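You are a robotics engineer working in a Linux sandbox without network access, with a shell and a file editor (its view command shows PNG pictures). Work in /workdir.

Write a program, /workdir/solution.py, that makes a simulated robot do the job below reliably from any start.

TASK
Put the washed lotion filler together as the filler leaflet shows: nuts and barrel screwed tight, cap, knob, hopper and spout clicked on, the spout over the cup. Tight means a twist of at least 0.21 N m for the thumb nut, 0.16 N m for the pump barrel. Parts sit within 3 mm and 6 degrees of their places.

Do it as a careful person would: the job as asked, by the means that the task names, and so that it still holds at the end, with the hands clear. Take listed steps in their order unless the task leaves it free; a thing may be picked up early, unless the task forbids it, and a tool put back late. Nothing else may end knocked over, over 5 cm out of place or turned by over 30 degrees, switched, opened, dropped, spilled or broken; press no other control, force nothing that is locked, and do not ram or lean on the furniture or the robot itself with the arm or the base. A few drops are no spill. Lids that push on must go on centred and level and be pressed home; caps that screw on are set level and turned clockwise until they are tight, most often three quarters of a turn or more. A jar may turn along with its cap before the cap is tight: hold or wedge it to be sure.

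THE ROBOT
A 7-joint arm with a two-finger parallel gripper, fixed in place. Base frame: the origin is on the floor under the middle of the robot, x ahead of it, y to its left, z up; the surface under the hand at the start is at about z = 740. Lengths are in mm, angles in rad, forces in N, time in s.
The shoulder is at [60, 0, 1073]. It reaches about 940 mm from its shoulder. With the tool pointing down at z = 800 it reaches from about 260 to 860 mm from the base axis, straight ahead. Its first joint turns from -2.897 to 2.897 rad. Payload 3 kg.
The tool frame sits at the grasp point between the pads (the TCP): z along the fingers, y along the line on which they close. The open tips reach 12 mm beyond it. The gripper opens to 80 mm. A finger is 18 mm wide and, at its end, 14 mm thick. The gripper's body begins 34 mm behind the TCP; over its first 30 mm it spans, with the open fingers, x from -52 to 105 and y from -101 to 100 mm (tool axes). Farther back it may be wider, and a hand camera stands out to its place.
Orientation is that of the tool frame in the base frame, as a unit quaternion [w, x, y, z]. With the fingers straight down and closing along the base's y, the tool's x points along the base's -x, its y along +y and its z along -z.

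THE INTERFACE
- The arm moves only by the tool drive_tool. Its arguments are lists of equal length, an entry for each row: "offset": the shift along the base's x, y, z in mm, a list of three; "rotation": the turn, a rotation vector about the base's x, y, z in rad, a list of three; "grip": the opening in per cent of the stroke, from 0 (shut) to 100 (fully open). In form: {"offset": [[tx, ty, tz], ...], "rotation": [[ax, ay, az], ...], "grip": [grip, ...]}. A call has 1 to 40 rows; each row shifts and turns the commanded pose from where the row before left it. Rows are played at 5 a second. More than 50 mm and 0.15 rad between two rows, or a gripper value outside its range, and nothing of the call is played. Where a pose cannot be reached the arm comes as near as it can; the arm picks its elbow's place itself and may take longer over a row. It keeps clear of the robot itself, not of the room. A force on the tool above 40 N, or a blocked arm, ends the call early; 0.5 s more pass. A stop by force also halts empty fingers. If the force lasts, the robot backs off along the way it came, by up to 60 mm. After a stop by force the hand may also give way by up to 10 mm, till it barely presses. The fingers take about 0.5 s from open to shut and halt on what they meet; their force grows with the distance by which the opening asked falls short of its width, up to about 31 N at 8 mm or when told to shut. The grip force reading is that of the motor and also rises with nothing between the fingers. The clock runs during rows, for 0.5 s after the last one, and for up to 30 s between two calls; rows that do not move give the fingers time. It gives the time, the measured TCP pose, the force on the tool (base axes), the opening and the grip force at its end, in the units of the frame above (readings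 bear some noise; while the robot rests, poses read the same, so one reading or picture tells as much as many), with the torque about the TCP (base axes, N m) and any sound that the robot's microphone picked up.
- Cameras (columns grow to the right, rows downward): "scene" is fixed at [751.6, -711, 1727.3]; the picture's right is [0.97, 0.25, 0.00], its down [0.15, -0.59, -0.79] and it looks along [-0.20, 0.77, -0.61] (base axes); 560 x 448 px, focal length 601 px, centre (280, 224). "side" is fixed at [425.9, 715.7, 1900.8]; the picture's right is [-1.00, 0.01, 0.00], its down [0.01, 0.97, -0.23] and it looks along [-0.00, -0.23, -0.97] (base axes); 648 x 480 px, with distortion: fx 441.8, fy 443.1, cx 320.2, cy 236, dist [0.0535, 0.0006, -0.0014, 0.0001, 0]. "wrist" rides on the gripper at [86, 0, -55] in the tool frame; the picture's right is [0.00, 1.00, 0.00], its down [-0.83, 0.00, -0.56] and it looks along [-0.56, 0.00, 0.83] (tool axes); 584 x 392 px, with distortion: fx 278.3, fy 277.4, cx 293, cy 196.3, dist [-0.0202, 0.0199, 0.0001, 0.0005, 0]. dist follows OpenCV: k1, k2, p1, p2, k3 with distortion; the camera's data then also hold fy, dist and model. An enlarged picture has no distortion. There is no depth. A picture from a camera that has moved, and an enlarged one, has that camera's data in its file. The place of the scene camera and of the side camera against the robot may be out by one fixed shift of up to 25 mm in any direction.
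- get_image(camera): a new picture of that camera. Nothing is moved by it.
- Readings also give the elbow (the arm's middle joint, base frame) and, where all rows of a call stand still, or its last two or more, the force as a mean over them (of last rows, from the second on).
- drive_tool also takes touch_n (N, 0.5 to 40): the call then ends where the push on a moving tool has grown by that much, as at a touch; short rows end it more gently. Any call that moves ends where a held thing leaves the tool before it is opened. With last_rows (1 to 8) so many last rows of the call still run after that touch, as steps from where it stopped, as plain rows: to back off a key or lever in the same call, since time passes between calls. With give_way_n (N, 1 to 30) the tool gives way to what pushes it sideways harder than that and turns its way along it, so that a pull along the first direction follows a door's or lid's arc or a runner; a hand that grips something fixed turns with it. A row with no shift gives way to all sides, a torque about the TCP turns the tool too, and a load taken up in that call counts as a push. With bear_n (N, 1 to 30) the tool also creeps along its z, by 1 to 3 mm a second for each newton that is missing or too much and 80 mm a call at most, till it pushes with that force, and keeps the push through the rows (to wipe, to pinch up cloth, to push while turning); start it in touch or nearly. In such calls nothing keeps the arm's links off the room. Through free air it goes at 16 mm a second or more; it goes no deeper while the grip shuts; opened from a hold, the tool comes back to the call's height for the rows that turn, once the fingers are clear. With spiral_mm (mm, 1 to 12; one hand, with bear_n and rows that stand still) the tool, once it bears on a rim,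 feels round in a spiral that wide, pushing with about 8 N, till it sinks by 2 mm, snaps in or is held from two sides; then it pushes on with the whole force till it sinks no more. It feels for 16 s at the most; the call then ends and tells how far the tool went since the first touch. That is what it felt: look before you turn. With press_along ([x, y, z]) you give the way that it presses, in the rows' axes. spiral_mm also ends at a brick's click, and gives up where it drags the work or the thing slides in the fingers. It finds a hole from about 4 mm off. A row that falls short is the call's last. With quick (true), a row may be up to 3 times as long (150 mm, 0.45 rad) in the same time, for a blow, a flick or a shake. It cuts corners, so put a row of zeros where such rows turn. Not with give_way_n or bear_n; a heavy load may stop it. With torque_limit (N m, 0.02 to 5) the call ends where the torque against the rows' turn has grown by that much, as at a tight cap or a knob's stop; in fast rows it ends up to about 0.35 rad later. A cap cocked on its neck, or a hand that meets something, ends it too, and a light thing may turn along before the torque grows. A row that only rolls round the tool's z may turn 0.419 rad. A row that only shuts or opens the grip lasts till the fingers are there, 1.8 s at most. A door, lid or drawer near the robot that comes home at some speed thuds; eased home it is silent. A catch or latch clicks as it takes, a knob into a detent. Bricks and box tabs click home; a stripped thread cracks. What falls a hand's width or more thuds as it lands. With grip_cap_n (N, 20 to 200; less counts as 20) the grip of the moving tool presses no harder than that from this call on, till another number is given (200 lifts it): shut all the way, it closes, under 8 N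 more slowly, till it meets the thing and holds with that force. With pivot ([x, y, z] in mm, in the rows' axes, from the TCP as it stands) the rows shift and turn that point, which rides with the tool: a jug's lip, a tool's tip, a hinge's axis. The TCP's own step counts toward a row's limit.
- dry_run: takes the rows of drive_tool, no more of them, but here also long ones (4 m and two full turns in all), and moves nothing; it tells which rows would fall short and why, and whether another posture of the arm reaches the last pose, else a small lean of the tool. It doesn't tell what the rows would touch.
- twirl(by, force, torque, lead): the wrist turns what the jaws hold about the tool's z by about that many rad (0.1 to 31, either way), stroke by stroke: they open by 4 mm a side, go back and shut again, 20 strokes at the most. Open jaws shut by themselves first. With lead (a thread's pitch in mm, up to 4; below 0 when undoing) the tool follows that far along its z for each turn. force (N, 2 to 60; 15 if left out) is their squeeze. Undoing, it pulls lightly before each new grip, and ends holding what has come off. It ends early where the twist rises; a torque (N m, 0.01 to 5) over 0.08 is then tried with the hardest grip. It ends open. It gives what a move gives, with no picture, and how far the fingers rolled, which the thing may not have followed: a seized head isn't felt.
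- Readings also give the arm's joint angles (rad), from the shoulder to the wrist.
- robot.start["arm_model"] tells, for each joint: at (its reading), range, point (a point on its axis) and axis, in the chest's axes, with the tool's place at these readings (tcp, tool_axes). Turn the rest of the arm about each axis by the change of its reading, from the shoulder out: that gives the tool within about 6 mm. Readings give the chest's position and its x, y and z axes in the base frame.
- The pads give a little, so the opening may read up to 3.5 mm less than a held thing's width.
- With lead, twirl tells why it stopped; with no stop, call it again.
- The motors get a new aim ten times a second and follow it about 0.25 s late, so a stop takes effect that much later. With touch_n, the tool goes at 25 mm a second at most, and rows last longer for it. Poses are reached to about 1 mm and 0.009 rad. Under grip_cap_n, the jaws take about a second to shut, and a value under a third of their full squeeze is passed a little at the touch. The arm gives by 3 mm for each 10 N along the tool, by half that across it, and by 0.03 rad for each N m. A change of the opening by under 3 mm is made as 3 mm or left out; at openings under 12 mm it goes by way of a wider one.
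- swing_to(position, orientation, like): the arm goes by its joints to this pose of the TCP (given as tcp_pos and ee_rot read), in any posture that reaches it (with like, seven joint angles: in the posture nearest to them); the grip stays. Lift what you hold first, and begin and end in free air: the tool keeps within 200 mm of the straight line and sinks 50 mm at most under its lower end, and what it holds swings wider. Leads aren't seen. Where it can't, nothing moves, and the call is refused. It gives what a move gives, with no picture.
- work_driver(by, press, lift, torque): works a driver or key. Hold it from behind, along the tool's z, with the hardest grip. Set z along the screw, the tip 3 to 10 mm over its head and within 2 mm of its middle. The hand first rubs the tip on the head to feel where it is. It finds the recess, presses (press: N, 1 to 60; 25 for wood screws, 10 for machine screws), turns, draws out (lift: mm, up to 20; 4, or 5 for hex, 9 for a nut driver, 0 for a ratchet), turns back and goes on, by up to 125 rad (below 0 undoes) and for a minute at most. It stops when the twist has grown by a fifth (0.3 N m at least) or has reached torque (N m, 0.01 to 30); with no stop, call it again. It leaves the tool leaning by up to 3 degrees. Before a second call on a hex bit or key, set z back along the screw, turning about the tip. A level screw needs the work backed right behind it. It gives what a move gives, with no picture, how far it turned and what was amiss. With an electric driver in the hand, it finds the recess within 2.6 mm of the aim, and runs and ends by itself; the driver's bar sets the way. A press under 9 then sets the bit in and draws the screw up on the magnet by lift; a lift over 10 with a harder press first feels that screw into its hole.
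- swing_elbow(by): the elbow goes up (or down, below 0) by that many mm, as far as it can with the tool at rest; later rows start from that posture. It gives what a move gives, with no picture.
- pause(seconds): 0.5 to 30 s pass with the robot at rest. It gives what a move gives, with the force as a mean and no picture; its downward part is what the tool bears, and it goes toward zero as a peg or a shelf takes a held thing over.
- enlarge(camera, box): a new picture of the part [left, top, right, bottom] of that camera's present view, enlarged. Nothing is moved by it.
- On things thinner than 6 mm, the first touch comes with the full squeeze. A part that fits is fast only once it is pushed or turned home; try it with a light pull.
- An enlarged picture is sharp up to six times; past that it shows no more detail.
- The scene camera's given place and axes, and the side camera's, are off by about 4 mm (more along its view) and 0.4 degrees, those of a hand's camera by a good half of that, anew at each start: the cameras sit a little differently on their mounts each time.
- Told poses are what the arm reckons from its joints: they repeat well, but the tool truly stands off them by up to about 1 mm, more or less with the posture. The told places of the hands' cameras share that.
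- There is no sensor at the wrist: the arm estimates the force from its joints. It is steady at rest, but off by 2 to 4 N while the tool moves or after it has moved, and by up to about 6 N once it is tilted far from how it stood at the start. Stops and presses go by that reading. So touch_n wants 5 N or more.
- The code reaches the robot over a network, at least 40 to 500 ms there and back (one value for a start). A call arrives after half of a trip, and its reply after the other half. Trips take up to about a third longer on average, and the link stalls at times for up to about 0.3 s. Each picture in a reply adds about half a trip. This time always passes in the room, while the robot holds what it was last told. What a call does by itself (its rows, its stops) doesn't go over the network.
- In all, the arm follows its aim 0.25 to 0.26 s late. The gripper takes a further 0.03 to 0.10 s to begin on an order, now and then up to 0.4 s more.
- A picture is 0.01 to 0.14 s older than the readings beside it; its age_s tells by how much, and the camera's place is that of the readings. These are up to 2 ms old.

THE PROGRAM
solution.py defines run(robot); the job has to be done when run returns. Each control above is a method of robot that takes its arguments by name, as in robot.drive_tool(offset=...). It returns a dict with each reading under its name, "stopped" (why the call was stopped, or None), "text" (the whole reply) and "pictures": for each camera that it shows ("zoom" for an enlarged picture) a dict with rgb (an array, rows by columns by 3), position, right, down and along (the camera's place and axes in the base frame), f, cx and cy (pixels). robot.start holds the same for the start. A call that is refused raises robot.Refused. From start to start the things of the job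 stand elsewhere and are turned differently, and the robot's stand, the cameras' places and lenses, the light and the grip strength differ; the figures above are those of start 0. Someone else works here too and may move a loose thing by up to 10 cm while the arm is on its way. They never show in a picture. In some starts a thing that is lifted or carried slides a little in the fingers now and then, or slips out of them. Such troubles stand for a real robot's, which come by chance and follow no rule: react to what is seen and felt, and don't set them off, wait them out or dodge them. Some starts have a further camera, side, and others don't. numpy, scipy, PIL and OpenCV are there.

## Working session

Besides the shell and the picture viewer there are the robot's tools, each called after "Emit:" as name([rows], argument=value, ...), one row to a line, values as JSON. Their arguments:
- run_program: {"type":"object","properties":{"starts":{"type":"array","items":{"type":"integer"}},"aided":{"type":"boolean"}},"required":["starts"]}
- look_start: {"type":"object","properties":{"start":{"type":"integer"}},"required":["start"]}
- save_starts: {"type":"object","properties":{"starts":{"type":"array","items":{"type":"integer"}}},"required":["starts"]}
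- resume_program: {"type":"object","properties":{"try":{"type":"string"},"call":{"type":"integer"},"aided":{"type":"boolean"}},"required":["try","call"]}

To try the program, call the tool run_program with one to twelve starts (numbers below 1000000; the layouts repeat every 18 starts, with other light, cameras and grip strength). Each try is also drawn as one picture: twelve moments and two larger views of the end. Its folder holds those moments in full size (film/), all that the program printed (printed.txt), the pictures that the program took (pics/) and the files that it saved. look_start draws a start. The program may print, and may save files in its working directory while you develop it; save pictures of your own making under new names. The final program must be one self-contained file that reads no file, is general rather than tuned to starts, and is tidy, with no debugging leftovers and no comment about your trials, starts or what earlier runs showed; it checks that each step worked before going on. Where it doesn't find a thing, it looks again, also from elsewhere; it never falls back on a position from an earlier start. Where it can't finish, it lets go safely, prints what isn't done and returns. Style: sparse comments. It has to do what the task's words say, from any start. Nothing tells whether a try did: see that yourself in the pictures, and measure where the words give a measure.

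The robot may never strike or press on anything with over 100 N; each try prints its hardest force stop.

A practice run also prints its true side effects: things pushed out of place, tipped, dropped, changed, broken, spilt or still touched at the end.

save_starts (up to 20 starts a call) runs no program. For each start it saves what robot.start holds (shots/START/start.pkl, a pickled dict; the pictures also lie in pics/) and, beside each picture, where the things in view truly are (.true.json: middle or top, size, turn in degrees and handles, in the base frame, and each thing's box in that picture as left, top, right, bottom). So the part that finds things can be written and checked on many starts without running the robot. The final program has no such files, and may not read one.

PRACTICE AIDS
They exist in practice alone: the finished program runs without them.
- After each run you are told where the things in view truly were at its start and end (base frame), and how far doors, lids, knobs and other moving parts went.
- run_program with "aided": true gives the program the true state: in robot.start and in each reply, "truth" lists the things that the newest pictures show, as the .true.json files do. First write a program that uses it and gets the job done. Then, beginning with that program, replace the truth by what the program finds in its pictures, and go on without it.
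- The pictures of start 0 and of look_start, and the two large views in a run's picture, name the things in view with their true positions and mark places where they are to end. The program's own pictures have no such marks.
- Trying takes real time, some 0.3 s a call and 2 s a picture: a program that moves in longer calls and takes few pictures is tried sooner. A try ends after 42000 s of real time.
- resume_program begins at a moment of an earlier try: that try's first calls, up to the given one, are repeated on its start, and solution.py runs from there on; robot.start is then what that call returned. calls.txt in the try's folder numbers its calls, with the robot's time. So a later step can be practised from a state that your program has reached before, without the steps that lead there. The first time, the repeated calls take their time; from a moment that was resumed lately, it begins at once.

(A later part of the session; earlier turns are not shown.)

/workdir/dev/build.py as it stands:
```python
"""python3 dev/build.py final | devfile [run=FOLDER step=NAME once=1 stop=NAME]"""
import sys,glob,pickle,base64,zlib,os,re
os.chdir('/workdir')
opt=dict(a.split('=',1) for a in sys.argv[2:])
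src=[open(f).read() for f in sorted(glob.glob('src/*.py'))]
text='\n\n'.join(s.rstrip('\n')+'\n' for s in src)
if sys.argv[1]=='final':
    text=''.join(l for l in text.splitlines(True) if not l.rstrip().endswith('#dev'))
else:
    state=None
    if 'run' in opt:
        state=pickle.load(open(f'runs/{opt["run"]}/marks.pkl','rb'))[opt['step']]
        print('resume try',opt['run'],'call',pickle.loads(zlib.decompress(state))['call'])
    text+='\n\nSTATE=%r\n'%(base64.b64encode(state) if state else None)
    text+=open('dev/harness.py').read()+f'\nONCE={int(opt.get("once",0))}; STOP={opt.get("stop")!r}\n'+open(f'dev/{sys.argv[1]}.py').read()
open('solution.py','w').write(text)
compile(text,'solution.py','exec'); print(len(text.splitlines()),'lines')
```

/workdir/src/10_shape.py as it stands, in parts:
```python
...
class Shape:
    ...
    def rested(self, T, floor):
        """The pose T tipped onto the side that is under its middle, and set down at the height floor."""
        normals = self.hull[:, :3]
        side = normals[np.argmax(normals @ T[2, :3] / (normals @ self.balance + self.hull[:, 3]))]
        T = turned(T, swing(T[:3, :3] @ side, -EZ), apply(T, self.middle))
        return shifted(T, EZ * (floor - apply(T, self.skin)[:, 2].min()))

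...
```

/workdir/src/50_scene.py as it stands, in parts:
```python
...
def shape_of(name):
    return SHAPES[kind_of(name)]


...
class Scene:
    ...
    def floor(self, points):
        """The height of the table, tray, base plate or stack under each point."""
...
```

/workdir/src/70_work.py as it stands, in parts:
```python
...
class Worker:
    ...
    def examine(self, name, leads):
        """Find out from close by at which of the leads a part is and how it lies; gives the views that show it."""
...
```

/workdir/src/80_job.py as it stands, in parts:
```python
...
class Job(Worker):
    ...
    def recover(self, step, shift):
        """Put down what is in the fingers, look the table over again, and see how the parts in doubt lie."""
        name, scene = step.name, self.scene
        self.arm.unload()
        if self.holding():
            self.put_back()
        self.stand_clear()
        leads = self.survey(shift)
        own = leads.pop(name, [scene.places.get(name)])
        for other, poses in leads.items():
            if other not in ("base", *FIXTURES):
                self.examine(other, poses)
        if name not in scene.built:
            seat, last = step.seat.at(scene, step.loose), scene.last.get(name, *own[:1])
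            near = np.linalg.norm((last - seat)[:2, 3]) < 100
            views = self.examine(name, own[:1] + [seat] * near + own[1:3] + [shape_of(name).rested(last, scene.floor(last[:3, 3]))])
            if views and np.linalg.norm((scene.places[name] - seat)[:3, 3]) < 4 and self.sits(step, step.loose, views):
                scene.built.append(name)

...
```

Emit:
run_program(starts=[108,109,110,111,112,113,114,115,116,120,124,125], aided=true)

```text
start 108: the program crashed; ended at 134 s after 83 calls; force stops 0; side effects: none; picture: runs/039_start108/film.png
truly, at the start (base frame, mm): filler base middle [361.0, 452.0, 777.0], turned -46.0 degrees; valve block middle [213.0, 739.0, 759.0], turned -45.0 degrees; check valve middle [-35.0, 633.0, 759.0], turned 179.0 degrees; check valve middle [46.0, 601.0, 759.0], turned 134.0 degrees; gasket middle [103.0, 629.0, 755.0], turned -45.0 degrees; port cover middle [158.0, 684.0, 766.0], turned -45.0 degrees; piston middle [576.0, 221.0, 812.0], turned -45.0 degrees; dose collar middle [602.0, 112.0, 753.0], turned -135.0 degrees; drip cup middle [415.0, 220.0, 756.0], turned -117.0 degrees; hopper lid middle [501.0, 309.0, 760.0], turned -5.0 degrees; thumb nut middle [74.0, 553.0, 753.0], turned -45.0 degrees; thumb nut middle [213.0, 385.0, 748.0], turned -146.0 degrees; pump barrel middle [647.0, 292.0, 792.0], turned -45.0 degrees; barrel cap middle [498.0, 143.0, 754.0], turned -45.0 degrees; plunger knob middle [534.0, 97.0, 758.0], turned 118.0 degrees; spout middle [657.0, 210.0, 754.0], turned 82.0 degrees
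truly, at the end (base frame, mm): filler base middle [361.0, 452.0, 777.0], turned -46.0 degrees; valve block middle [390.0, 480.0, 765.0], turned -45.0 degrees; check valve middle [-35.0, 633.0, 759.0], turned 179.0 degrees; check valve middle [46.0, 601.0, 759.0], turned 134.0 degrees; gasket middle [103.0, 629.0, 755.0], turned -45.0 degrees; port cover middle [158.0, 684.0, 766.0], turned -45.0 degrees; piston middle [576.0, 221.0, 812.0], turned -45.0 degrees; dose collar middle [602.0, 112.0, 753.0], turned -135.0 degrees; drip cup middle [415.0, 220.0, 756.0], turned -117.0 degrees; hopper lid middle [501.0, 309.0, 760.0], turned -5.0 degrees; thumb nut middle [74.0, 553.0, 753.0], turned -45.0 degrees; thumb nut middle [213.0, 385.0, 748.0], turned -146.0 degrees; pump barrel middle [647.0, 292.0, 792.0], turned -45.0 degrees; barrel cap middle [498.0, 143.0, 754.0], turned -45.0 degrees; plunger knob middle [534.0, 97.0, 758.0], turned 118.0 degrees; spout middle [657.0, 210.0, 754.0], turned 82.0 degrees
[56] block: the block slipped out of the fingers
end 83 calls 134 s, cpu 31
Traceback (most recent call last):
  File "solution.py", line 2173, in run
    try: _run(TAP)
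         ~~~~^^^^^
  File "solution.py", line 2095, in run
    job.carry_out(left[0])
    ~~~~~~~~~~~~~^^^^^^^^^
  File "solution.py", line 2204, in carry2
    def carry2(self,step): FAILS.append(step.name); return _carry2(self,step)
                                                           ~~~~~~~^^^^^^^^^^^
  File "solution.py", line 2167, in carry
    _carry(self,step)
    ~~~~~~^^^^^^^^^^^
  File "solution.py", line 2072, in carry_out
    self.recover(step, shift)
    ~~~~~~~~~~~~^^^^^^^^^^^^^
  File "solution.py", line 2201, in recover
    _recover(self,*a)
    ~~~~~~~~^^^^^^^^^
  File "solution.py", line 2063, in recover
    views = self.examine(name, own[:1] + [seat] * near + own[1:3] + [shape_of(name).rested(last, scene.floor(last[:3, 3]))])
                                         ~~~~~~~^~~~~~
TypeError: can't multiply sequence by non-int of type 'numpy.bool'

start 109: the program crashed; ended at 327 s after 181 calls; force stops 0; side effects: none; picture: runs/039_start109/film.png
truly, at the start (base frame, mm): filler base middle [340.0, 535.0, 777.0], turned -162.0 degrees; valve block middle [198.0, 810.0, 759.0], turned -54.0 degrees; check valve middle [-16.0, 746.0, 759.0], turned -96.0 degrees; check valve middle [-8.0, 701.0, 759.0], turned -54.0 degrees; gasket middle [72.0, 718.0, 755.0], turned -54.0 degrees; port cover middle [111.0, 787.0, 766.0], turned 117.0 degrees; piston middle [538.0, 329.0, 812.0], turned -45.0 degrees; dose collar middle [537.0, 243.0, 753.0], turned -168.0 degrees; drip cup middle [401.0, 303.0, 756.0], turned 139.0 degrees; hopper lid middle [448.0, 375.0, 760.0], turned 155.0 degrees; thumb nut middle [32.0, 646.0, 753.0], turned -54.0 degrees; thumb nut middle [87.0, 573.0, 753.0], turned -107.0 degrees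; pump barrel middle [571.0, 379.0, 764.0], turned 53.0 degrees; barrel cap middle [460.0, 251.0, 754.0], turned -45.0 degrees; plunger knob middle [603.0, 325.0, 758.0], turned 132.0 degrees; spout middle [643.0, 288.0, 754.0], turned -145.0 degrees
truly, at the end (base frame, mm): filler base middle [342.0, 536.0, 777.0], turned -162.0 degrees; valve block middle [353.0, 499.0, 765.0], turned -162.0 degrees; check valve middle [406.0, 517.0, 777.0], turned -163.0 degrees; check valve middle [301.0, 482.0, 777.0], turned -79.0 degrees; gasket middle [354.0, 499.0, 789.0], turned -162.0 degrees; port cover middle [111.0, 787.0, 766.0], turned 117.0 degrees; piston middle [538.0, 329.0, 812.0], turned -45.0 degrees; dose collar middle [537.0, 243.0, 753.0], turned -168.0 degrees; drip cup middle [401.0, 303.0, 756.0], turned 139.0 degrees; hopper lid middle [448.0, 375.0, 760.0], turned 155.0 degrees; thumb nut middle [32.0, 646.0, 753.0], turned -54.0 degrees; thumb nut middle [87.0, 573.0, 753.0], turned -107.0 degrees; pump barrel middle [571.0, 379.0, 764.0], turned 53.0 degrees; barrel cap middle [460.0, 251.0, 754.0], turned -45.0 degrees; plunger knob middle [603.0, 325.0, 758.0], turned 132.0 degrees; spout middle [643.0, 288.0, 754.0], turned -145.0 degrees
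[154] gasket: the gasket does not sit in its place
end 181 calls 327 s, cpu 30
Traceback (most recent call last):
  File "solution.py", line 2173, in run
    try: _run(TAP)
         ~~~~^^^^^
  File "solution.py", line 2095, in run
    job.carry_out(left[0])
    ~~~~~~~~~~~~~^^^^^^^^^
  File "solution.py", line 2204, in carry2
    def carry2(self,step): FAILS.append(step.name); return _carry2(self,step)
                                                           ~~~~~~~^^^^^^^^^^^
  File "solution.py", line 2167, in carry
    _carry(self,step)
    ~~~~~~^^^^^^^^^^^
  File "solution.py", line 2072, in carry_out
    self.recover(step, shift)
    ~~~~~~~~~~~~^^^^^^^^^^^^^
  File "solution.py", line 2201, in recover
    _recover(self,*a)
    ~~~~~~~~^^^^^^^^^
  File "solution.py", line 2063, in recover
    views = self.examine(name, own[:1] + [seat] * near + own[1:3] + [shape_of(name).rested(last, scene.floor(last[:3, 3]))])
                                         ~~~~~~~^~~~~~
TypeError: can't multiply sequence by non-int of type 'numpy.bool'

start 110: the program crashed; ended at 350 s after 199 calls; force stops 0; side effects: none; picture: runs/039_start110/film.png
truly, at the start (base frame, mm): filler base middle [336.0, 392.0, 777.0], turned -47.0 degrees; valve block middle [257.0, 763.0, 759.0], turned -45.0 degrees; check valve middle [-6.0, 670.0, 759.0], turned -50.0 degrees; check valve middle [90.0, 626.0, 759.0], turned 47.0 degrees; gasket middle [146.0, 653.0, 755.0], turned -45.0 degrees; port cover middle [202.0, 708.0, 766.0], turned -45.0 degrees; piston middle [609.0, 258.0, 812.0], turned -45.0 degrees; dose collar middle [631.0, 185.0, 753.0], turned 137.0 degrees; drip cup middle [452.0, 252.0, 756.0], turned -71.0 degrees; hopper lid middle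 [540.0, 320.0, 760.0], turned -45.0 degrees; thumb nut middle [129.0, 554.0, 753.0], turned -164.0 degrees; thumb nut middle [207.0, 492.0, 751.0], turned 56.0 degrees; pump barrel middle [672.0, 334.0, 764.0], turned 67.0 degrees; barrel cap middle [543.0, 148.0, 754.0], turned 76.0 degrees; plunger knob middle [620.0, 127.0, 758.0], turned -168.0 degrees; spout middle [708.0, 283.0, 754.0], turned -179.0 degrees
truly, at the end (base frame, mm): filler base middle [336.0, 392.0, 777.0], turned -47.0 degrees; valve block middle [365.0, 420.0, 765.0], turned -47.0 degrees; check valve middle [402.0, 380.0, 777.0], turned -51.0 degrees; check valve middle [327.0, 460.0, 777.0], turned 37.0 degrees; gasket middle [365.0, 420.0, 781.0], turned -46.0 degrees; port cover middle [365.0, 420.0, 796.0], turned -47.0 degrees; piston middle [609.0, 258.0, 812.0], turned -45.0 degrees; dose collar middle [631.0, 185.0, 753.0], turned 137.0 degrees; drip cup middle [452.0, 252.0, 756.0], turned -71.0 degrees; hopper lid middle [540.0, 320.0, 760.0], turned -45.0 degrees; thumb nut middle [129.0, 554.0, 753.0], turned -164.0 degrees; thumb nut middle [207.0, 492.0, 751.0], turned 57.0 degrees; pump barrel middle [672.0, 334.0, 764.0], turned 67.0 degrees; barrel cap middle [543.0, 148.0, 754.0], turned 76.0 degrees; plunger knob middle [620.0, 127.0, 758.0], turned -168.0 degrees; spout middle [708.0, 283.0, 754.0], turned -179.0 degrees
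[173] cover: the cover slipped out of the fingers
end 199 calls 349 s, cpu 45
Traceback (most recent call last):
  File "solution.py", line 2173, in run
    try: _run(TAP)
         ~~~~^^^^^
  File "solution.py", line 2095, in run
    job.carry_out(left[0])
    ~~~~~~~~~~~~~^^^^^^^^^
  File "solution.py", line 2204, in carry2
    def carry2(self,step): FAILS.append(step.name); return _carry2(self,step)
                                                           ~~~~~~~^^^^^^^^^^^
  File "solution.py", line 2167, in carry
    _carry(self,step)
    ~~~~~~^^^^^^^^^^^
  File "solution.py", line 2072, in carry_out
    self.recover(step, shift)
    ~~~~~~~~~~~~^^^^^^^^^^^^^
  File "solution.py", line 2201, in recover
    _recover(self,*a)
    ~~~~~~~~^^^^^^^^^
  File "solution.py", line 2063, in recover
    views = self.examine(name, own[:1] + [seat] * near + own[1:3] + [shape_of(name).rested(last, scene.floor(last[:3, 3]))])
                                         ~~~~~~~^~~~~~
TypeError: can't multiply sequence by non-int of type 'numpy.bool'

start 111: the program crashed; ended at 1206 s after 426 calls; force stops 0; side effects: none; picture: runs/039_start111/film.png
truly, at the start (base frame, mm): filler base middle [405.0, 477.0, 777.0], turned -43.0 degrees; valve block middle [232.0, 771.0, 759.0], turned -45.0 degrees; check valve middle [9.0, 682.0, 759.0], turned 59.0 degrees; check valve middle [45.0, 633.0, 759.0], turned -45.0 degrees; gasket middle [122.0, 661.0, 755.0], turned -45.0 degrees; port cover middle [174.0, 732.0, 766.0], turned 137.0 degrees; piston middle [609.0, 258.0, 812.0], turned -45.0 degrees; dose collar middle [666.0, 165.0, 753.0], turned 88.0 degrees; drip cup middle [455.0, 251.0, 756.0], turned 57.0 degrees; hopper lid middle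 [540.0, 344.0, 760.0], turned 137.0 degrees; thumb nut middle [91.0, 611.0, 753.0], turned 120.0 degrees; thumb nut middle [250.0, 426.0, 748.0], turned -25.0 degrees; pump barrel middle [696.0, 281.0, 764.0], turned 47.0 degrees; barrel cap middle [531.0, 180.0, 754.0], turned -45.0 degrees; plunger knob middle [623.0, 135.0, 758.0], turned 25.0 degrees; spout middle [750.0, 225.0, 752.0], turned -151.0 degrees
truly, at the end (base frame, mm): filler base middle [405.0, 476.0, 777.0], turned -43.0 degrees; valve block middle [433.0, 506.0, 765.0], turned -43.0 degrees; check valve middle [473.0, 469.0, 777.0], turned 62.0 degrees; check valve middle [392.0, 543.0, 777.0], turned -64.0 degrees; gasket middle [433.0, 506.0, 781.0], turned -43.0 degrees; port cover middle [433.0, 505.0, 796.0], turned -42.0 degrees; piston middle [609.0, 258.0, 812.0], turned -45.0 degrees; dose collar middle [666.0, 165.0, 753.0], turned 88.0 degrees; drip cup middle [455.0, 251.0, 756.0], turned 57.0 degrees; hopper lid middle [540.0, 344.0, 760.0], turned 137.0 degrees; thumb nut middle [506.0, 438.0, 801.0], turned 21.0 degrees; thumb nut middle [358.0, 573.0, 801.0], turned -15.0 degrees; pump barrel middle [669.0, 322.0, 764.0], turned 60.0 degrees; barrel cap middle [531.0, 180.0, 754.0], turned -45.0 degrees; plunger knob middle [623.0, 135.0, 758.0], turned 25.0 degrees; spout middle [750.0, 225.0, 752.0], turned -151.0 degrees
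[399] barrel: the barrel is not where it was
end 426 calls 1206 s, cpu 56
Traceback (most recent call last):
  File "solution.py", line 2173, in run
    try: _run(TAP)
         ~~~~^^^^^
  File "solution.py", line 2095, in run
    job.carry_out(left[0])
    ~~~~~~~~~~~~~^^^^^^^^^
  File "solution.py", line 2204, in carry2
    def carry2(self,step): FAILS.append(step.name); return _carry2(self,step)
                                                           ~~~~~~~^^^^^^^^^^^
  File "solution.py", line 2167, in carry
    _carry(self,step)
    ~~~~~~^^^^^^^^^^^
  File "solution.py", line 2072, in carry_out
    self.recover(step, shift)
    ~~~~~~~~~~~~^^^^^^^^^^^^^
  File "solution.py", line 2201, in recover
    _recover(self,*a)
    ~~~~~~~~^^^^^^^^^
  File "solution.py", line 2063, in recover
    views = self.examine(name, own[:1] + [seat] * near + own[1:3] + [shape_of(name).rested(last, scene.floor(last[:3, 3]))])
                                         ~~~~~~~^~~~~~
TypeError: can't multiply sequence by non-int of type 'numpy.bool'

start 112: the program crashed; ended at 386 s after 235 calls; force stops 0; side effects: none; picture: runs/039_start112/film.png
truly, at the start (base frame, mm): filler base middle [381.0, 467.0, 777.0], turned -53.0 degrees; valve block middle [221.0, 728.0, 759.0], turned -45.0 degrees; check valve middle [-31.0, 645.0, 759.0], turned 93.0 degrees; check valve middle [41.0, 604.0, 759.0], turned 143.0 degrees; gasket middle [111.0, 617.0, 755.0], turned -45.0 degrees; port cover middle [166.0, 672.0, 766.0], turned -45.0 degrees; piston middle [578.0, 225.0, 812.0], turned -46.0 degrees; dose collar middle [587.0, 128.0, 753.0], turned 145.0 degrees; drip cup middle [435.0, 214.0, 756.0], turned -46.0 degrees; hopper lid middle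 [510.0, 288.0, 760.0], turned -46.0 degrees; thumb nut middle [54.0, 536.0, 753.0], turned 14.0 degrees; thumb nut middle [220.0, 382.0, 748.0], turned 69.0 degrees; pump barrel middle [630.0, 256.0, 764.0], turned 104.0 degrees; barrel cap middle [500.0, 121.0, 754.0], turned 65.0 degrees; plunger knob middle [580.0, 65.0, 758.0], turned -46.0 degrees; spout middle [686.0, 158.0, 752.0], turned -95.0 degrees
truly, at the end (base frame, mm): filler base middle [381.0, 467.0, 777.0], turned -53.0 degrees; valve block middle [412.0, 492.0, 765.0], turned -53.0 degrees; check valve middle [445.0, 448.0, 777.0], turned 33.0 degrees; check valve middle [379.0, 536.0, 777.0], turned 111.0 degrees; gasket middle [412.0, 490.0, 781.0], turned -53.0 degrees; port cover middle [412.0, 491.0, 796.0], turned -53.0 degrees; piston middle [578.0, 225.0, 812.0], turned -46.0 degrees; dose collar middle [587.0, 128.0, 753.0], turned 145.0 degrees; drip cup middle [435.0, 214.0, 756.0], turned -46.0 degrees; hopper lid middle [510.0, 288.0, 760.0], turned -46.0 degrees; thumb nut middle [54.0, 536.0, 753.0], turned 14.0 degrees; thumb nut middle [329.0, 607.0, 755.0], turned 48.0 degrees; pump barrel middle [630.0, 256.0, 764.0], turned 104.0 degrees; barrel cap middle [500.0, 121.0, 754.0], turned 65.0 degrees; plunger knob middle [580.0, 65.0, 758.0], turned -46.0 degrees; spout middle [686.0, 158.0, 752.0], turned -95.0 degrees
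[207] nut 1: the nut 1 slipped out of the fingers
end 235 calls 386 s, cpu 43
Traceback (most recent call last):
  File "solution.py", line 2173, in run
    try: _run(TAP)
         ~~~~^^^^^
  File "solution.py", line 2095, in run
    job.carry_out(left[0])
    ~~~~~~~~~~~~~^^^^^^^^^
  File "solution.py", line 2204, in carry2
    def carry2(self,step): FAILS.append(step.name); return _carry2(self,step)
                                                           ~~~~~~~^^^^^^^^^^^
  File "solution.py", line 2167, in carry
    _carry(self,step)
    ~~~~~~^^^^^^^^^^^
  File "solution.py", line 2072, in carry_out
    self.recover(step, shift)
    ~~~~~~~~~~~~^^^^^^^^^^^^^
  File "solution.py", line 2201, in recover
    _recover(self,*a)
    ~~~~~~~~^^^^^^^^^
  File "solution.py", line 2063, in recover
    views = self.examine(name, own[:1] + [seat] * near + own[1:3] + [shape_of(name).rested(last, scene.floor(last[:3, 3]))])
                                         ~~~~~~~^~~~~~
TypeError: can't multiply sequence by non-int of type 'numpy.bool'

start 113: the program crashed; ended at 173 s after 83 calls; force stops 0; side effects: none; picture: runs/039_start113/film.png
truly, at the start (base frame, mm): filler base middle [567.0, 163.0, 777.0], turned -95.0 degrees; valve block middle [669.0, 482.0, 759.0], turned -85.0 degrees; check valve middle [435.0, 553.0, 759.0], turned -99.0 degrees; check valve middle [437.0, 498.0, 759.0], turned -85.0 degrees; gasket middle [513.0, 470.0, 755.0], turned -85.0 degrees; port cover middle [591.0, 476.0, 766.0], turned -85.0 degrees; piston middle [563.0, -148.0, 812.0], turned -90.0 degrees; dose collar middle [579.0, -202.0, 753.0], turned 3.0 degrees; drip cup middle [453.0, -56.0, 756.0], turned -90.0 degrees; hopper lid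 middle [535.0, -36.0, 760.0], turned -50.0 degrees; thumb nut middle [442.0, 430.0, 753.0], turned -85.0 degrees; thumb nut middle [430.0, 216.0, 748.0], turned 104.0 degrees; pump barrel middle [666.0, -177.0, 764.0], turned -160.0 degrees; barrel cap middle [453.0, -198.0, 754.0], turned 52.0 degrees; plunger knob middle [523.0, -230.0, 758.0], turned -1.0 degrees; spout middle [660.0, -294.0, 755.0], turned -107.0 degrees
truly, at the end (base frame, mm): filler base middle [567.0, 163.0, 777.0], turned -95.0 degrees; valve block middle [607.0, 159.0, 765.0], turned -95.0 degrees; check valve middle [435.0, 553.0, 759.0], turned -99.0 degrees; check valve middle [437.0, 498.0, 759.0], turned -85.0 degrees; gasket middle [513.0, 470.0, 755.0], turned -85.0 degrees; port cover middle [591.0, 476.0, 766.0], turned -85.0 degrees; piston middle [563.0, -148.0, 812.0], turned -90.0 degrees; dose collar middle [579.0, -202.0, 753.0], turned 3.0 degrees; drip cup middle [453.0, -56.0, 756.0], turned -90.0 degrees; hopper lid middle [535.0, -36.0, 760.0], turned -50.0 degrees; thumb nut middle [442.0, 430.0, 753.0], turned -85.0 degrees; thumb nut middle [430.0, 216.0, 748.0], turned 104.0 degrees; pump barrel middle [666.0, -177.0, 764.0], turned -160.0 degrees; barrel cap middle [453.0, -198.0, 754.0], turned 52.0 degrees; plunger knob middle [523.0, -230.0, 758.0], turned -1.0 degrees; spout middle [660.0, -294.0, 755.0], turned -107.0 degrees
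[55] block: the block slipped out of the fingers
end 83 calls 172 s, cpu 38
Traceback (most recent call last):
  File "solution.py", line 2173, in run
    try: _run(TAP)
         ~~~~^^^^^
  File "solution.py", line 2095, in run
    job.carry_out(left[0])
    ~~~~~~~~~~~~~^^^^^^^^^
  File "solution.py", line 2204, in carry2
    def carry2(self,step): FAILS.append(step.name); return _carry2(self,step)
                                                           ~~~~~~~^^^^^^^^^^^
  File "solution.py", line 2167, in carry
    _carry(self,step)
    ~~~~~~^^^^^^^^^^^
  File "solution.py", line 2072, in carry_out
    self.recover(step, shift)
    ~~~~~~~~~~~~^^^^^^^^^^^^^
  File "solution.py", line 2201, in recover
    _recover(self,*a)
    ~~~~~~~~^^^^^^^^^
  File "solution.py", line 2063, in recover
    views = self.examine(name, own[:1] + [seat] * near + own[1:3] + [shape_of(name).rested(last, scene.floor(last[:3, 3]))])
                                         ~~~~~~~^~~~~~
TypeError: can't multiply sequence by non-int of type 'numpy.bool'

start 114: the program crashed; ended at 161 s after 73 calls; force stops 0; side effects: none; picture: runs/039_start114/film.png
truly, at the start (base frame, mm): filler base middle [511.0, 204.0, 777.0], turned 37.0 degrees; valve block middle [678.0, 540.0, 759.0], turned -83.0 degrees; check valve middle [440.0, 586.0, 759.0], turned -179.0 degrees; check valve middle [424.0, 530.0, 759.0], turned 165.0 degrees; gasket middle [523.0, 522.0, 755.0], turned -83.0 degrees; port cover middle [601.0, 531.0, 766.0], turned -83.0 degrees; piston middle [563.0, -98.0, 812.0], turned -90.0 degrees; dose collar middle [586.0, -215.0, 753.0], turned 38.0 degrees; drip cup middle [453.0, -6.0, 756.0], turned -90.0 degrees; hopper lid middle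 [558.0, -6.0, 760.0], turned -90.0 degrees; thumb nut middle [454.0, 479.0, 753.0], turned -83.0 degrees; thumb nut middle [469.0, 391.0, 753.0], turned 103.0 degrees; pump barrel middle [641.0, -89.0, 764.0], turned 36.0 degrees; barrel cap middle [453.0, -98.0, 754.0], turned -90.0 degrees; plunger knob middle [456.0, -229.0, 758.0], turned -91.0 degrees; spout middle [627.0, -161.0, 754.0], turned -180.0 degrees
truly, at the end (base frame, mm): filler base middle [511.0, 204.0, 777.0], turned 37.0 degrees; valve block middle [625.0, 365.0, 761.0], turned 2.0 degrees; check valve middle [440.0, 587.0, 759.0], turned -179.0 degrees; check valve middle [425.0, 531.0, 759.0], turned 165.0 degrees; gasket middle [523.0, 522.0, 755.0], turned -83.0 degrees; port cover middle [600.0, 531.0, 766.0], turned -83.0 degrees; piston middle [563.0, -98.0, 812.0], turned -90.0 degrees; dose collar middle [586.0, -215.0, 753.0], turned 38.0 degrees; drip cup middle [453.0, -6.0, 756.0], turned -90.0 degrees; hopper lid middle [558.0, -6.0, 760.0], turned -90.0 degrees; thumb nut middle [454.0, 480.0, 753.0], turned -83.0 degrees; thumb nut middle [469.0, 391.0, 753.0], turned 103.0 degrees; pump barrel middle [641.0, -89.0, 764.0], turned 36.0 degrees; barrel cap middle [453.0, -98.0, 754.0], turned -90.0 degrees; plunger knob middle [456.0, -229.0, 758.0], turned -91.0 degrees; spout middle [627.0, -161.0, 754.0], turned -180.0 degrees
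[45] block: the block slipped out of the fingers
end 73 calls 160 s, cpu 36
Traceback (most recent call last):
  File "solution.py", line 2173, in run
    try: _run(TAP)
         ~~~~^^^^^
  File "solution.py", line 2095, in run
    job.carry_out(left[0])
    ~~~~~~~~~~~~~^^^^^^^^^
  File "solution.py", line 2204, in carry2
    def carry2(self,step): FAILS.append(step.name); return _carry2(self,step)
                                                           ~~~~~~~^^^^^^^^^^^
  File "solution.py", line 2167, in carry
    _carry(self,step)
    ~~~~~~^^^^^^^^^^^
  File "solution.py", line 2072, in carry_out
    self.recover(step, shift)
    ~~~~~~~~~~~~^^^^^^^^^^^^^
  File "solution.py", line 2201, in recover
    _recover(self,*a)
    ~~~~~~~~^^^^^^^^^
  File "solution.py", line 2063, in recover
    views = self.examine(name, own[:1] + [seat] * near + own[1:3] + [shape_of(name).rested(last, scene.floor(last[:3, 3]))])
                                         ~~~~~~~^~~~~~
TypeError: can't multiply sequence by non-int of type 'numpy.bool'

start 115: the program crashed; ended at 727 s after 311 calls; force stops 0; side effects: none; picture: runs/039_start115/film.png
truly, at the start (base frame, mm): filler base middle [369.0, 516.0, 777.0], turned -52.0 degrees; valve block middle [214.0, 801.0, 759.0], turned -50.0 degrees; check valve middle [-3.0, 738.0, 759.0], turned -51.0 degrees; check valve middle [1.0, 665.0, 759.0], turned -109.0 degrees; gasket middle [95.0, 699.0, 755.0], turned -50.0 degrees; port cover middle [155.0, 750.0, 766.0], turned -50.0 degrees; piston middle [589.0, 274.0, 812.0], turned -47.0 degrees; dose collar middle [627.0, 183.0, 753.0], turned -47.0 degrees; drip cup middle [454.0, 260.0, 756.0], turned -132.0 degrees; hopper lid middle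 [522.0, 337.0, 760.0], turned -47.0 degrees; thumb nut middle [61.0, 626.0, 753.0], turned -50.0 degrees; thumb nut middle [181.0, 498.0, 748.0], turned 104.0 degrees; pump barrel middle [644.0, 327.0, 764.0], turned 72.0 degrees; barrel cap middle [509.0, 198.0, 754.0], turned -47.0 degrees; plunger knob middle [611.0, 133.0, 758.0], turned -67.0 degrees; spout middle [689.0, 217.0, 754.0], turned -169.0 degrees
truly, at the end (base frame, mm): filler base middle [368.0, 516.0, 777.0], turned -52.0 degrees; valve block middle [401.0, 540.0, 765.0], turned -52.0 degrees; check valve middle [434.0, 497.0, 777.0], turned -63.0 degrees; check valve middle [367.0, 584.0, 777.0], turned -131.0 degrees; gasket middle [399.0, 541.0, 781.0], turned -52.0 degrees; port cover middle [400.0, 541.0, 796.0], turned -52.0 degrees; piston middle [589.0, 274.0, 812.0], turned -47.0 degrees; dose collar middle [627.0, 183.0, 753.0], turned -47.0 degrees; drip cup middle [454.0, 260.0, 756.0], turned -132.0 degrees; hopper lid middle [522.0, 337.0, 760.0], turned -47.0 degrees; thumb nut middle [339.0, 620.0, 801.0], turned -70.0 degrees; thumb nut middle [504.0, 430.0, 755.0], turned 48.0 degrees; pump barrel middle [644.0, 327.0, 764.0], turned 101.0 degrees; barrel cap middle [509.0, 198.0, 754.0], turned -47.0 degrees; plunger knob middle [611.0, 133.0, 758.0], turned -67.0 degrees; spout middle [689.0, 217.0, 754.0], turned -169.0 degrees
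[284] nut 2: the nut 2 slipped out of the fingers
end 311 calls 727 s, cpu 48
Traceback (most recent call last):
  File "solution.py", line 2173, in run
    try: _run(TAP)
         ~~~~^^^^^
  File "solution.py", line 2095, in run
    job.carry_out(left[0])
    ~~~~~~~~~~~~~^^^^^^^^^
  File "solution.py", line 2204, in carry2
    def carry2(self,step): FAILS.append(step.name); return _carry2(self,step)
                                                           ~~~~~~~^^^^^^^^^^^
  File "solution.py", line 2167, in carry
    _carry(self,step)
    ~~~~~~^^^^^^^^^^^
  File "solution.py", line 2072, in carry_out
    self.recover(step, shift)
    ~~~~~~~~~~~~^^^^^^^^^^^^^
  File "solution.py", line 2201, in recover
    _recover(self,*a)
    ~~~~~~~~^^^^^^^^^
  File "solution.py", line 2063, in recover
    views = self.examine(name, own[:1] + [seat] * near + own[1:3] + [shape_of(name).rested(last, scene.floor(last[:3, 3]))])
                                         ~~~~~~~^~~~~~
TypeError: can't multiply sequence by non-int of type 'numpy.bool'

start 116: the program crashed; ended at 197 s after 105 calls; force stops 0; side effects: none; picture: runs/039_start116/film.png
truly, at the start (base frame, mm): filler base middle [325.0, 470.0, 777.0], turned 65.0 degrees; valve block middle [237.0, 801.0, 759.0], turned -49.0 degrees; check valve middle [-2.0, 725.0, 759.0], turned -49.0 degrees; check valve middle [17.0, 667.0, 759.0], turned 25.0 degrees; gasket middle [120.0, 699.0, 755.0], turned -49.0 degrees; port cover middle [179.0, 750.0, 766.0], turned -49.0 degrees; piston middle [573.0, 293.0, 812.0], turned -45.0 degrees; dose collar middle [601.0, 158.0, 753.0], turned 119.0 degrees; drip cup middle [440.0, 262.0, 756.0], turned 45.0 degrees; hopper lid middle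 [518.0, 371.0, 760.0], turned 42.0 degrees; thumb nut middle [70.0, 640.0, 753.0], turned 107.0 degrees; thumb nut middle [255.0, 609.0, 751.0], turned -172.0 degrees; pump barrel middle [626.0, 351.0, 764.0], turned 86.0 degrees; barrel cap middle [496.0, 216.0, 754.0], turned -45.0 degrees; plunger knob middle [539.0, 174.0, 758.0], turned 45.0 degrees; spout middle [653.0, 265.0, 754.0], turned 27.0 degrees
truly, at the end (base frame, mm): filler base middle [325.0, 470.0, 777.0], turned 65.0 degrees; valve block middle [289.0, 488.0, 765.0], turned 65.0 degrees; check valve middle [-2.0, 725.0, 759.0], turned -49.0 degrees; check valve middle [325.0, 396.0, 760.0], turned -67.0 degrees; gasket middle [120.0, 699.0, 755.0], turned -49.0 degrees; port cover middle [179.0, 750.0, 766.0], turned -49.0 degrees; piston middle [573.0, 293.0, 812.0], turned -45.0 degrees; dose collar middle [601.0, 158.0, 753.0], turned 119.0 degrees; drip cup middle [440.0, 262.0, 756.0], turned 45.0 degrees; hopper lid middle [518.0, 371.0, 760.0], turned 42.0 degrees; thumb nut middle [70.0, 640.0, 753.0], turned 107.0 degrees; thumb nut middle [255.0, 609.0, 751.0], turned -172.0 degrees; pump barrel middle [626.0, 351.0, 764.0], turned 86.0 degrees; barrel cap middle [496.0, 216.0, 754.0], turned -45.0 degrees; plunger knob middle [539.0, 174.0, 758.0], turned 45.0 degrees; spout middle [653.0, 265.0, 754.0], turned 27.0 degrees
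[78] valve 1: the valve 1 slipped out of the fingers
end 105 calls 196 s, cpu 33
Traceback (most recent call last):
  File "solution.py", line 2173, in run
    try: _run(TAP)
         ~~~~^^^^^
  File "solution.py", line 2095, in run
    job.carry_out(left[0])
    ~~~~~~~~~~~~~^^^^^^^^^
  File "solution.py", line 2204, in carry2
    def carry2(self,step): FAILS.append(step.name); return _carry2(self,step)
                                                           ~~~~~~~^^^^^^^^^^^
  File "solution.py", line 2167, in carry
    _carry(self,step)
    ~~~~~~^^^^^^^^^^^
  File "solution.py", line 2072, in carry_out
    self.recover(step, shift)
    ~~~~~~~~~~~~^^^^^^^^^^^^^
  File "solution.py", line 2201, in recover
    _recover(self,*a)
    ~~~~~~~~^^^^^^^^^
  File "solution.py", line 2063, in recover
    views = self.examine(name, own[:1] + [seat] * near + own[1:3] + [shape_of(name).rested(last, scene.floor(last[:3, 3]))])
                                         ~~~~~~~^~~~~~
TypeError: can't multiply sequence by non-int of type 'numpy.bool'

start 120: the program crashed; ended at 181 s after 99 calls; force stops 0; side effects: none; picture: runs/039_start120/film.png
truly, at the start (base frame, mm): filler base middle [297.0, 454.0, 777.0], turned -44.0 degrees; valve block middle [210.0, 777.0, 759.0], turned -48.0 degrees; check valve middle [-28.0, 699.0, 759.0], turned -48.0 degrees; check valve middle [-3.0, 646.0, 759.0], turned 122.0 degrees; gasket middle [93.0, 673.0, 755.0], turned -48.0 degrees; port cover middle [152.0, 725.0, 766.0], turned -48.0 degrees; piston middle [556.0, 251.0, 812.0], turned -45.0 degrees; dose collar middle [628.0, 161.0, 753.0], turned 176.0 degrees; drip cup middle [425.0, 208.0, 756.0], turned 46.0 degrees; hopper lid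 middle [486.0, 275.0, 760.0], turned 50.0 degrees; thumb nut middle [31.0, 596.0, 753.0], turned 112.0 degrees; thumb nut middle [86.0, 522.0, 754.0], turned -152.0 degrees; pump barrel middle [592.0, 301.0, 764.0], turned -173.0 degrees; barrel cap middle [479.0, 173.0, 754.0], turned -45.0 degrees; plunger knob middle [559.0, 168.0, 758.0], turned 172.0 degrees; spout middle [671.0, 234.0, 778.0], turned -45.0 degrees
truly, at the end (base frame, mm): filler base middle [297.0, 454.0, 777.0], turned -44.0 degrees; valve block middle [325.0, 483.0, 765.0], turned -44.0 degrees; check valve middle [50.0, 663.0, 759.0], turned -53.0 degrees; check valve middle [-3.0, 646.0, 759.0], turned 122.0 degrees; gasket middle [93.0, 673.0, 755.0], turned -48.0 degrees; port cover middle [152.0, 725.0, 766.0], turned -48.0 degrees; piston middle [556.0, 251.0, 812.0], turned -45.0 degrees; dose collar middle [628.0, 161.0, 753.0], turned 176.0 degrees; drip cup middle [425.0, 208.0, 756.0], turned 46.0 degrees; hopper lid middle [486.0, 275.0, 760.0], turned 50.0 degrees; thumb nut middle [31.0, 596.0, 753.0], turned 112.0 degrees; thumb nut middle [86.0, 522.0, 754.0], turned -152.0 degrees; pump barrel middle [592.0, 301.0, 764.0], turned -173.0 degrees; barrel cap middle [479.0, 173.0, 754.0], turned -45.0 degrees; plunger knob middle [559.0, 168.0, 758.0], turned 172.0 degrees; spout middle [671.0, 234.0, 778.0], turned -45.0 degrees
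[71] valve 1: the valve 1 slipped out of the fingers
end 99 calls 181 s, cpu 32
Traceback (most recent call last):
  File "solution.py", line 2173, in run
    try: _run(TAP)
         ~~~~^^^^^
  File "solution.py", line 2095, in run
    job.carry_out(left[0])
    ~~~~~~~~~~~~~^^^^^^^^^
  File "solution.py", line 2204, in carry2
    def carry2(self,step): FAILS.append(step.name); return _carry2(self,step)
                                                           ~~~~~~~^^^^^^^^^^^
  File "solution.py", line 2167, in carry
    _carry(self,step)
    ~~~~~~^^^^^^^^^^^
  File "solution.py", line 2072, in carry_out
    self.recover(step, shift)
    ~~~~~~~~~~~~^^^^^^^^^^^^^
  File "solution.py", line 2201, in recover
    _recover(self,*a)
    ~~~~~~~~^^^^^^^^^
  File "solution.py", line 2063, in recover
    views = self.examine(name, own[:1] + [seat] * near + own[1:3] + [shape_of(name).rested(last, scene.floor(last[:3, 3]))])
                                         ~~~~~~~^~~~~~
TypeError: can't multiply sequence by non-int of type 'numpy.bool'

start 124: the program crashed; ended at 258 s after 152 calls; force stops 0; side effects: none; picture: runs/039_start124/film.png
truly, at the start (base frame, mm): filler base middle [345.0, 492.0, 777.0], turned -55.0 degrees; valve block middle [156.0, 772.0, 759.0], turned -40.0 degrees; check valve middle [-68.0, 658.0, 759.0], turned -40.0 degrees; check valve middle [-2.0, 628.0, 759.0], turned -44.0 degrees; gasket middle [57.0, 652.0, 755.0], turned -40.0 degrees; port cover middle [106.0, 712.0, 766.0], turned -40.0 degrees; piston middle [538.0, 258.0, 812.0], turned -45.0 degrees; dose collar middle [514.0, 158.0, 753.0], turned 24.0 degrees; drip cup middle [395.0, 245.0, 756.0], turned -45.0 degrees; hopper lid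 middle [494.0, 333.0, 760.0], turned -144.0 degrees; thumb nut middle [36.0, 573.0, 753.0], turned -40.0 degrees; thumb nut middle [187.0, 439.0, 748.0], turned -176.0 degrees; pump barrel middle [595.0, 310.0, 764.0], turned -100.0 degrees; barrel cap middle [460.0, 180.0, 754.0], turned -45.0 degrees; plunger knob middle [536.0, 88.0, 758.0], turned 141.0 degrees; spout middle [641.0, 176.0, 752.0], turned -163.0 degrees
truly, at the end (base frame, mm): filler base middle [344.0, 491.0, 777.0], turned -55.0 degrees; valve block middle [377.0, 513.0, 765.0], turned -55.0 degrees; check valve middle [346.0, 558.0, 777.0], turned -80.0 degrees; check valve middle [409.0, 468.0, 777.0], turned -65.0 degrees; gasket middle [57.0, 652.0, 755.0], turned -40.0 degrees; port cover middle [106.0, 712.0, 766.0], turned -40.0 degrees; piston middle [538.0, 258.0, 812.0], turned -45.0 degrees; dose collar middle [514.0, 158.0, 753.0], turned 24.0 degrees; drip cup middle [395.0, 245.0, 756.0], turned -45.0 degrees; hopper lid middle [494.0, 333.0, 760.0], turned -144.0 degrees; thumb nut middle [36.0, 573.0, 753.0], turned -40.0 degrees; thumb nut middle [187.0, 439.0, 748.0], turned -176.0 degrees; pump barrel middle [595.0, 310.0, 764.0], turned -100.0 degrees; barrel cap middle [460.0, 180.0, 754.0], turned -45.0 degrees; plunger knob middle [536.0, 88.0, 758.0], turned 141.0 degrees; spout middle [641.0, 176.0, 752.0], turned -163.0 degrees
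[125] valve 2: the valve 2 slipped out of the fingers
end 152 calls 258 s, cpu 36
Traceback (most recent call last):
  File "solution.py", line 2173, in run
    try: _run(TAP)
         ~~~~^^^^^
  File "solution.py", line 2095, in run
    job.carry_out(left[0])
    ~~~~~~~~~~~~~^^^^^^^^^
  File "solution.py", line 2204, in carry2
    def carry2(self,step): FAILS.append(step.name); return _carry2(self,step)
                                                           ~~~~~~~^^^^^^^^^^^
  File "solution.py", line 2167, in carry
    _carry(self,step)
    ~~~~~~^^^^^^^^^^^
  File "solution.py", line 2072, in carry_out
    self.recover(step, shift)
    ~~~~~~~~~~~~^^^^^^^^^^^^^
  File "solution.py", line 2201, in recover
    _recover(self,*a)
    ~~~~~~~~^^^^^^^^^
  File "solution.py", line 2063, in recover
    views = self.examine(name, own[:1] + [seat] * near + own[1:3] + [shape_of(name).rested(last, scene.floor(last[:3, 3]))])
                                         ~~~~~~~^~~~~~
TypeError: can't multiply sequence by non-int of type 'numpy.bool'

start 125: the program crashed; ended at 706 s after 289 calls; force stops 0; side effects: none; picture: runs/039_start125/film.png
truly, at the start (base frame, mm): filler base middle [306.0, 524.0, 777.0], turned -132.0 degrees; valve block middle [240.0, 812.0, 759.0], turned -57.0 degrees; check valve middle [-28.0, 768.0, 759.0], turned -23.0 degrees; check valve middle [28.0, 716.0, 759.0], turned -57.0 degrees; gasket middle [109.0, 728.0, 755.0], turned -57.0 degrees; port cover middle [174.0, 770.0, 766.0], turned -57.0 degrees; piston middle [538.0, 329.0, 812.0], turned -45.0 degrees; dose collar middle [564.0, 223.0, 753.0], turned -33.0 degrees; drip cup middle [395.0, 316.0, 756.0], turned -45.0 degrees; hopper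 lid middle [457.0, 371.0, 760.0], turned 127.0 degrees; thumb nut middle [65.0, 659.0, 753.0], turned -57.0 degrees; thumb nut middle [67.0, 606.0, 753.0], turned 31.0 degrees; pump barrel middle [615.0, 372.0, 764.0], turned -143.0 degrees; barrel cap middle [473.0, 238.0, 754.0], turned 24.0 degrees; plunger knob middle [525.0, 186.0, 758.0], turned -45.0 degrees; spout middle [687.0, 283.0, 752.0], turned -144.0 degrees
truly, at the end (base frame, mm): filler base middle [306.0, 524.0, 777.0], turned -132.0 degrees; valve block middle [335.0, 497.0, 765.0], turned -132.0 degrees; check valve middle [372.0, 538.0, 777.0], turned -60.0 degrees; check valve middle [298.0, 456.0, 777.0], turned -87.0 degrees; gasket middle [335.0, 497.0, 781.0], turned -132.0 degrees; port cover middle [335.0, 498.0, 796.0], turned -132.0 degrees; piston middle [538.0, 329.0, 812.0], turned -45.0 degrees; dose collar middle [564.0, 223.0, 753.0], turned -33.0 degrees; drip cup middle [395.0, 316.0, 756.0], turned -45.0 degrees; hopper lid middle [457.0, 371.0, 760.0], turned 127.0 degrees; thumb nut middle [403.0, 571.0, 801.0], turned -110.0 degrees; thumb nut middle [241.0, 515.0, 759.0], turned -33.0 degrees; pump barrel middle [615.0, 372.0, 764.0], turned -143.0 degrees; barrel cap middle [473.0, 238.0, 754.0], turned 24.0 degrees; plunger knob middle [525.0, 186.0, 758.0], turned -45.0 degrees; spout middle [687.0, 283.0, 752.0], turned -144.0 degrees
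[262] nut 2: the nut 2 slipped out of the fingers
end 289 calls 706 s, cpu 46
Traceback (most recent call last):
  File "solution.py", line 2173, in run
    try: _run(TAP)
         ~~~~^^^^^
  File "solution.py", line 2095, in run
    job.carry_out(left[0])
    ~~~~~~~~~~~~~^^^^^^^^^
  File "solution.py", line 2204, in carry2
    def carry2(self,step): FAILS.append(step.name); return _carry2(self,step)
                                                           ~~~~~~~^^^^^^^^^^^
  File "solution.py", line 2167, in carry
    _carry(self,step)
    ~~~~~~^^^^^^^^^^^
  File "solution.py", line 2072, in carry_out
    self.recover(step, shift)
    ~~~~~~~~~~~~^^^^^^^^^^^^^
  File "solution.py", line 2201, in recover
    _recover(self,*a)
    ~~~~~~~~^^^^^^^^^
  File "solution.py", line 2063, in recover
    views = self.examine(name, own[:1] + [seat] * near + own[1:3] + [shape_of(name).rested(last, scene.floor(last[:3, 3]))])
                                         ~~~~~~~^~~~~~
TypeError: can't multiply sequence by non-int of type 'numpy.bool'
```

```bash
cd /workdir && python3 - <<'EOF'
def sub(f,a,b):
    s=open(f).read(); assert s.count(a)==1,(f,a,s.count(a)); open(f,'w').write(s.replace(a,b))
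sub('src/80_job.py','''            near = np.linalg.norm((last - seat)[:2, 3]) < 100
            views = self.examine(name, own[:1] + [seat] * near + own[1:3] + [shape_of(name).rested(last, scene.floor(last[:3, 3]))])
''','''            seats = [seat] if np.linalg.norm((last - seat)[:2, 3]) < 100 else []
            views = self.examine(name, own[:1] + seats + own[1:3] + [shape_of(name).rested(last, scene.floor(last[:3, 3]))])
''')
EOF
python3 dev/build.py drop
```

```text
2206 lines
```

Emit:
run_program(starts=[112,116], aided=true)

```text
start 112: the program ran to its end; ended at 2591 s after 1153 calls; force stops 0; side effects: fill collar on the floor; picture: runs/040_start112/film.png
truly, at the start (base frame, mm): filler base middle [381.0, 467.0, 777.0], turned -53.0 degrees; valve block middle [221.0, 728.0, 759.0], turned -45.0 degrees; check valve middle [-31.0, 645.0, 759.0], turned 93.0 degrees; check valve middle [41.0, 604.0, 759.0], turned 143.0 degrees; gasket middle [111.0, 617.0, 755.0], turned -45.0 degrees; port cover middle [166.0, 672.0, 766.0], turned -45.0 degrees; piston middle [578.0, 225.0, 812.0], turned -46.0 degrees; dose collar middle [587.0, 128.0, 753.0], turned 145.0 degrees; drip cup middle [435.0, 214.0, 756.0], turned -46.0 degrees; hopper lid middle [510.0, 288.0, 760.0], turned -46.0 degrees; thumb nut middle [54.0, 536.0, 753.0], turned 14.0 degrees; thumb nut middle [220.0, 382.0, 748.0], turned 69.0 degrees; pump barrel middle [630.0, 256.0, 764.0], turned 104.0 degrees; barrel cap middle [500.0, 121.0, 754.0], turned 65.0 degrees; plunger knob middle [580.0, 65.0, 758.0], turned -46.0 degrees; spout middle [686.0, 158.0, 752.0], turned -95.0 degrees
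truly, at the end (base frame, mm): filler base middle [381.0, 466.0, 777.0], turned -53.0 degrees; valve block middle [413.0, 491.0, 765.0], turned -53.0 degrees; check valve middle [446.0, 447.0, 777.0], turned 30.0 degrees; check valve middle [379.0, 535.0, 777.0], turned 121.0 degrees; gasket middle [413.0, 490.0, 781.0], turned -53.0 degrees; port cover middle [412.0, 490.0, 796.0], turned -53.0 degrees; piston middle [412.0, 490.0, 872.0], turned -24.0 degrees; dose collar middle [1368.0, -645.0, 12.0], turned -141.0 degrees; drip cup middle [435.0, 214.0, 756.0], turned -46.0 degrees; hopper lid middle [510.0, 288.0, 760.0], turned -46.0 degrees; thumb nut middle [473.0, 410.0, 801.0], turned -43.0 degrees; thumb nut middle [352.0, 570.0, 801.0], turned 80.0 degrees; pump barrel middle [412.0, 490.0, 841.0], turned -9.0 degrees; barrel cap middle [412.0, 490.0, 885.0], turned 74.0 degrees; plunger knob middle [580.0, 65.0, 758.0], turned -46.0 degrees; spout middle [686.0, 158.0, 752.0], turned -95.0 degrees
[139] gasket: the gasket slipped out of the fingers
[202] gasket: the gasket does not sit in its place
[268] gasket: the gasket does not sit in its place
[376] nut 1: the nut 1 slipped out of the fingers
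[729] cap: the cap slipped out of the fingers
[864] collar: the collar slipped out of the fingers
[928] collar: there is no hold on the collar
[967] collar: there is no hold on the collar
[1007] collar: there is no hold on the collar
[1048] collar: there is no hold on the collar
[1087] collar: there is no hold on the collar
[1151] collar: there is no hold on the collar
[1151] Stopped: gave up on the collar. Not done: collar, knob, cup, spout, hopper, lid.
end 1153 calls 2591 s, cpu 210

start 116: the program ran to its end; ended at 2366 s after 956 calls; force stops 0; side effects: none; picture: runs/040_start116/film.png
truly, at the start (base frame, mm): filler base middle [325.0, 470.0, 777.0], turned 65.0 degrees; valve block middle [237.0, 801.0, 759.0], turned -49.0 degrees; check valve middle [-2.0, 725.0, 759.0], turned -49.0 degrees; check valve middle [17.0, 667.0, 759.0], turned 25.0 degrees; gasket middle [120.0, 699.0, 755.0], turned -49.0 degrees; port cover middle [179.0, 750.0, 766.0], turned -49.0 degrees; piston middle [573.0, 293.0, 812.0], turned -45.0 degrees; dose collar middle [601.0, 158.0, 753.0], turned 119.0 degrees; drip cup middle [440.0, 262.0, 756.0], turned 45.0 degrees; hopper lid middle [518.0, 371.0, 760.0], turned 42.0 degrees; thumb nut middle [70.0, 640.0, 753.0], turned 107.0 degrees; thumb nut middle [255.0, 609.0, 751.0], turned -172.0 degrees; pump barrel middle [626.0, 351.0, 764.0], turned 86.0 degrees; barrel cap middle [496.0, 216.0, 754.0], turned -45.0 degrees; plunger knob middle [539.0, 174.0, 758.0], turned 45.0 degrees; spout middle [653.0, 265.0, 754.0], turned 27.0 degrees
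truly, at the end (base frame, mm): filler base middle [322.0, 470.0, 777.0], turned 65.0 degrees; valve block middle [286.0, 488.0, 765.0], turned 65.0 degrees; check valve middle [309.0, 538.0, 777.0], turned -82.0 degrees; check valve middle [263.0, 438.0, 777.0], turned -3.0 degrees; gasket middle [286.0, 488.0, 781.0], turned -115.0 degrees; port cover middle [285.0, 488.0, 796.0], turned 65.0 degrees; piston middle [285.0, 487.0, 872.0], turned -7.0 degrees; dose collar middle [285.0, 487.0, 902.0], turned -55.0 degrees; drip cup middle [377.0, 506.0, 762.0], turned -17.0 degrees; hopper lid middle [263.0, 438.0, 911.0], turned 64.0 degrees; thumb nut middle [243.0, 397.0, 801.0], turned 95.0 degrees; thumb nut middle [328.0, 578.0, 801.0], turned 100.0 degrees; pump barrel middle [285.0, 488.0, 841.0], turned -20.0 degrees; barrel cap middle [285.0, 488.0, 885.0], turned 31.0 degrees; plunger knob middle [285.0, 487.0, 939.0], turned 104.0 degrees; spout middle [339.0, 521.0, 827.0], turned 61.0 degrees
[84] valve 1: the valve 1 slipped out of the fingers
[213] nut 1: the nut 1 is not where it was
[519] cap: the cap slipped out of the fingers
[638] collar: the collar slipped out of the fingers
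end 956 calls 2365 s, cpu 146
```

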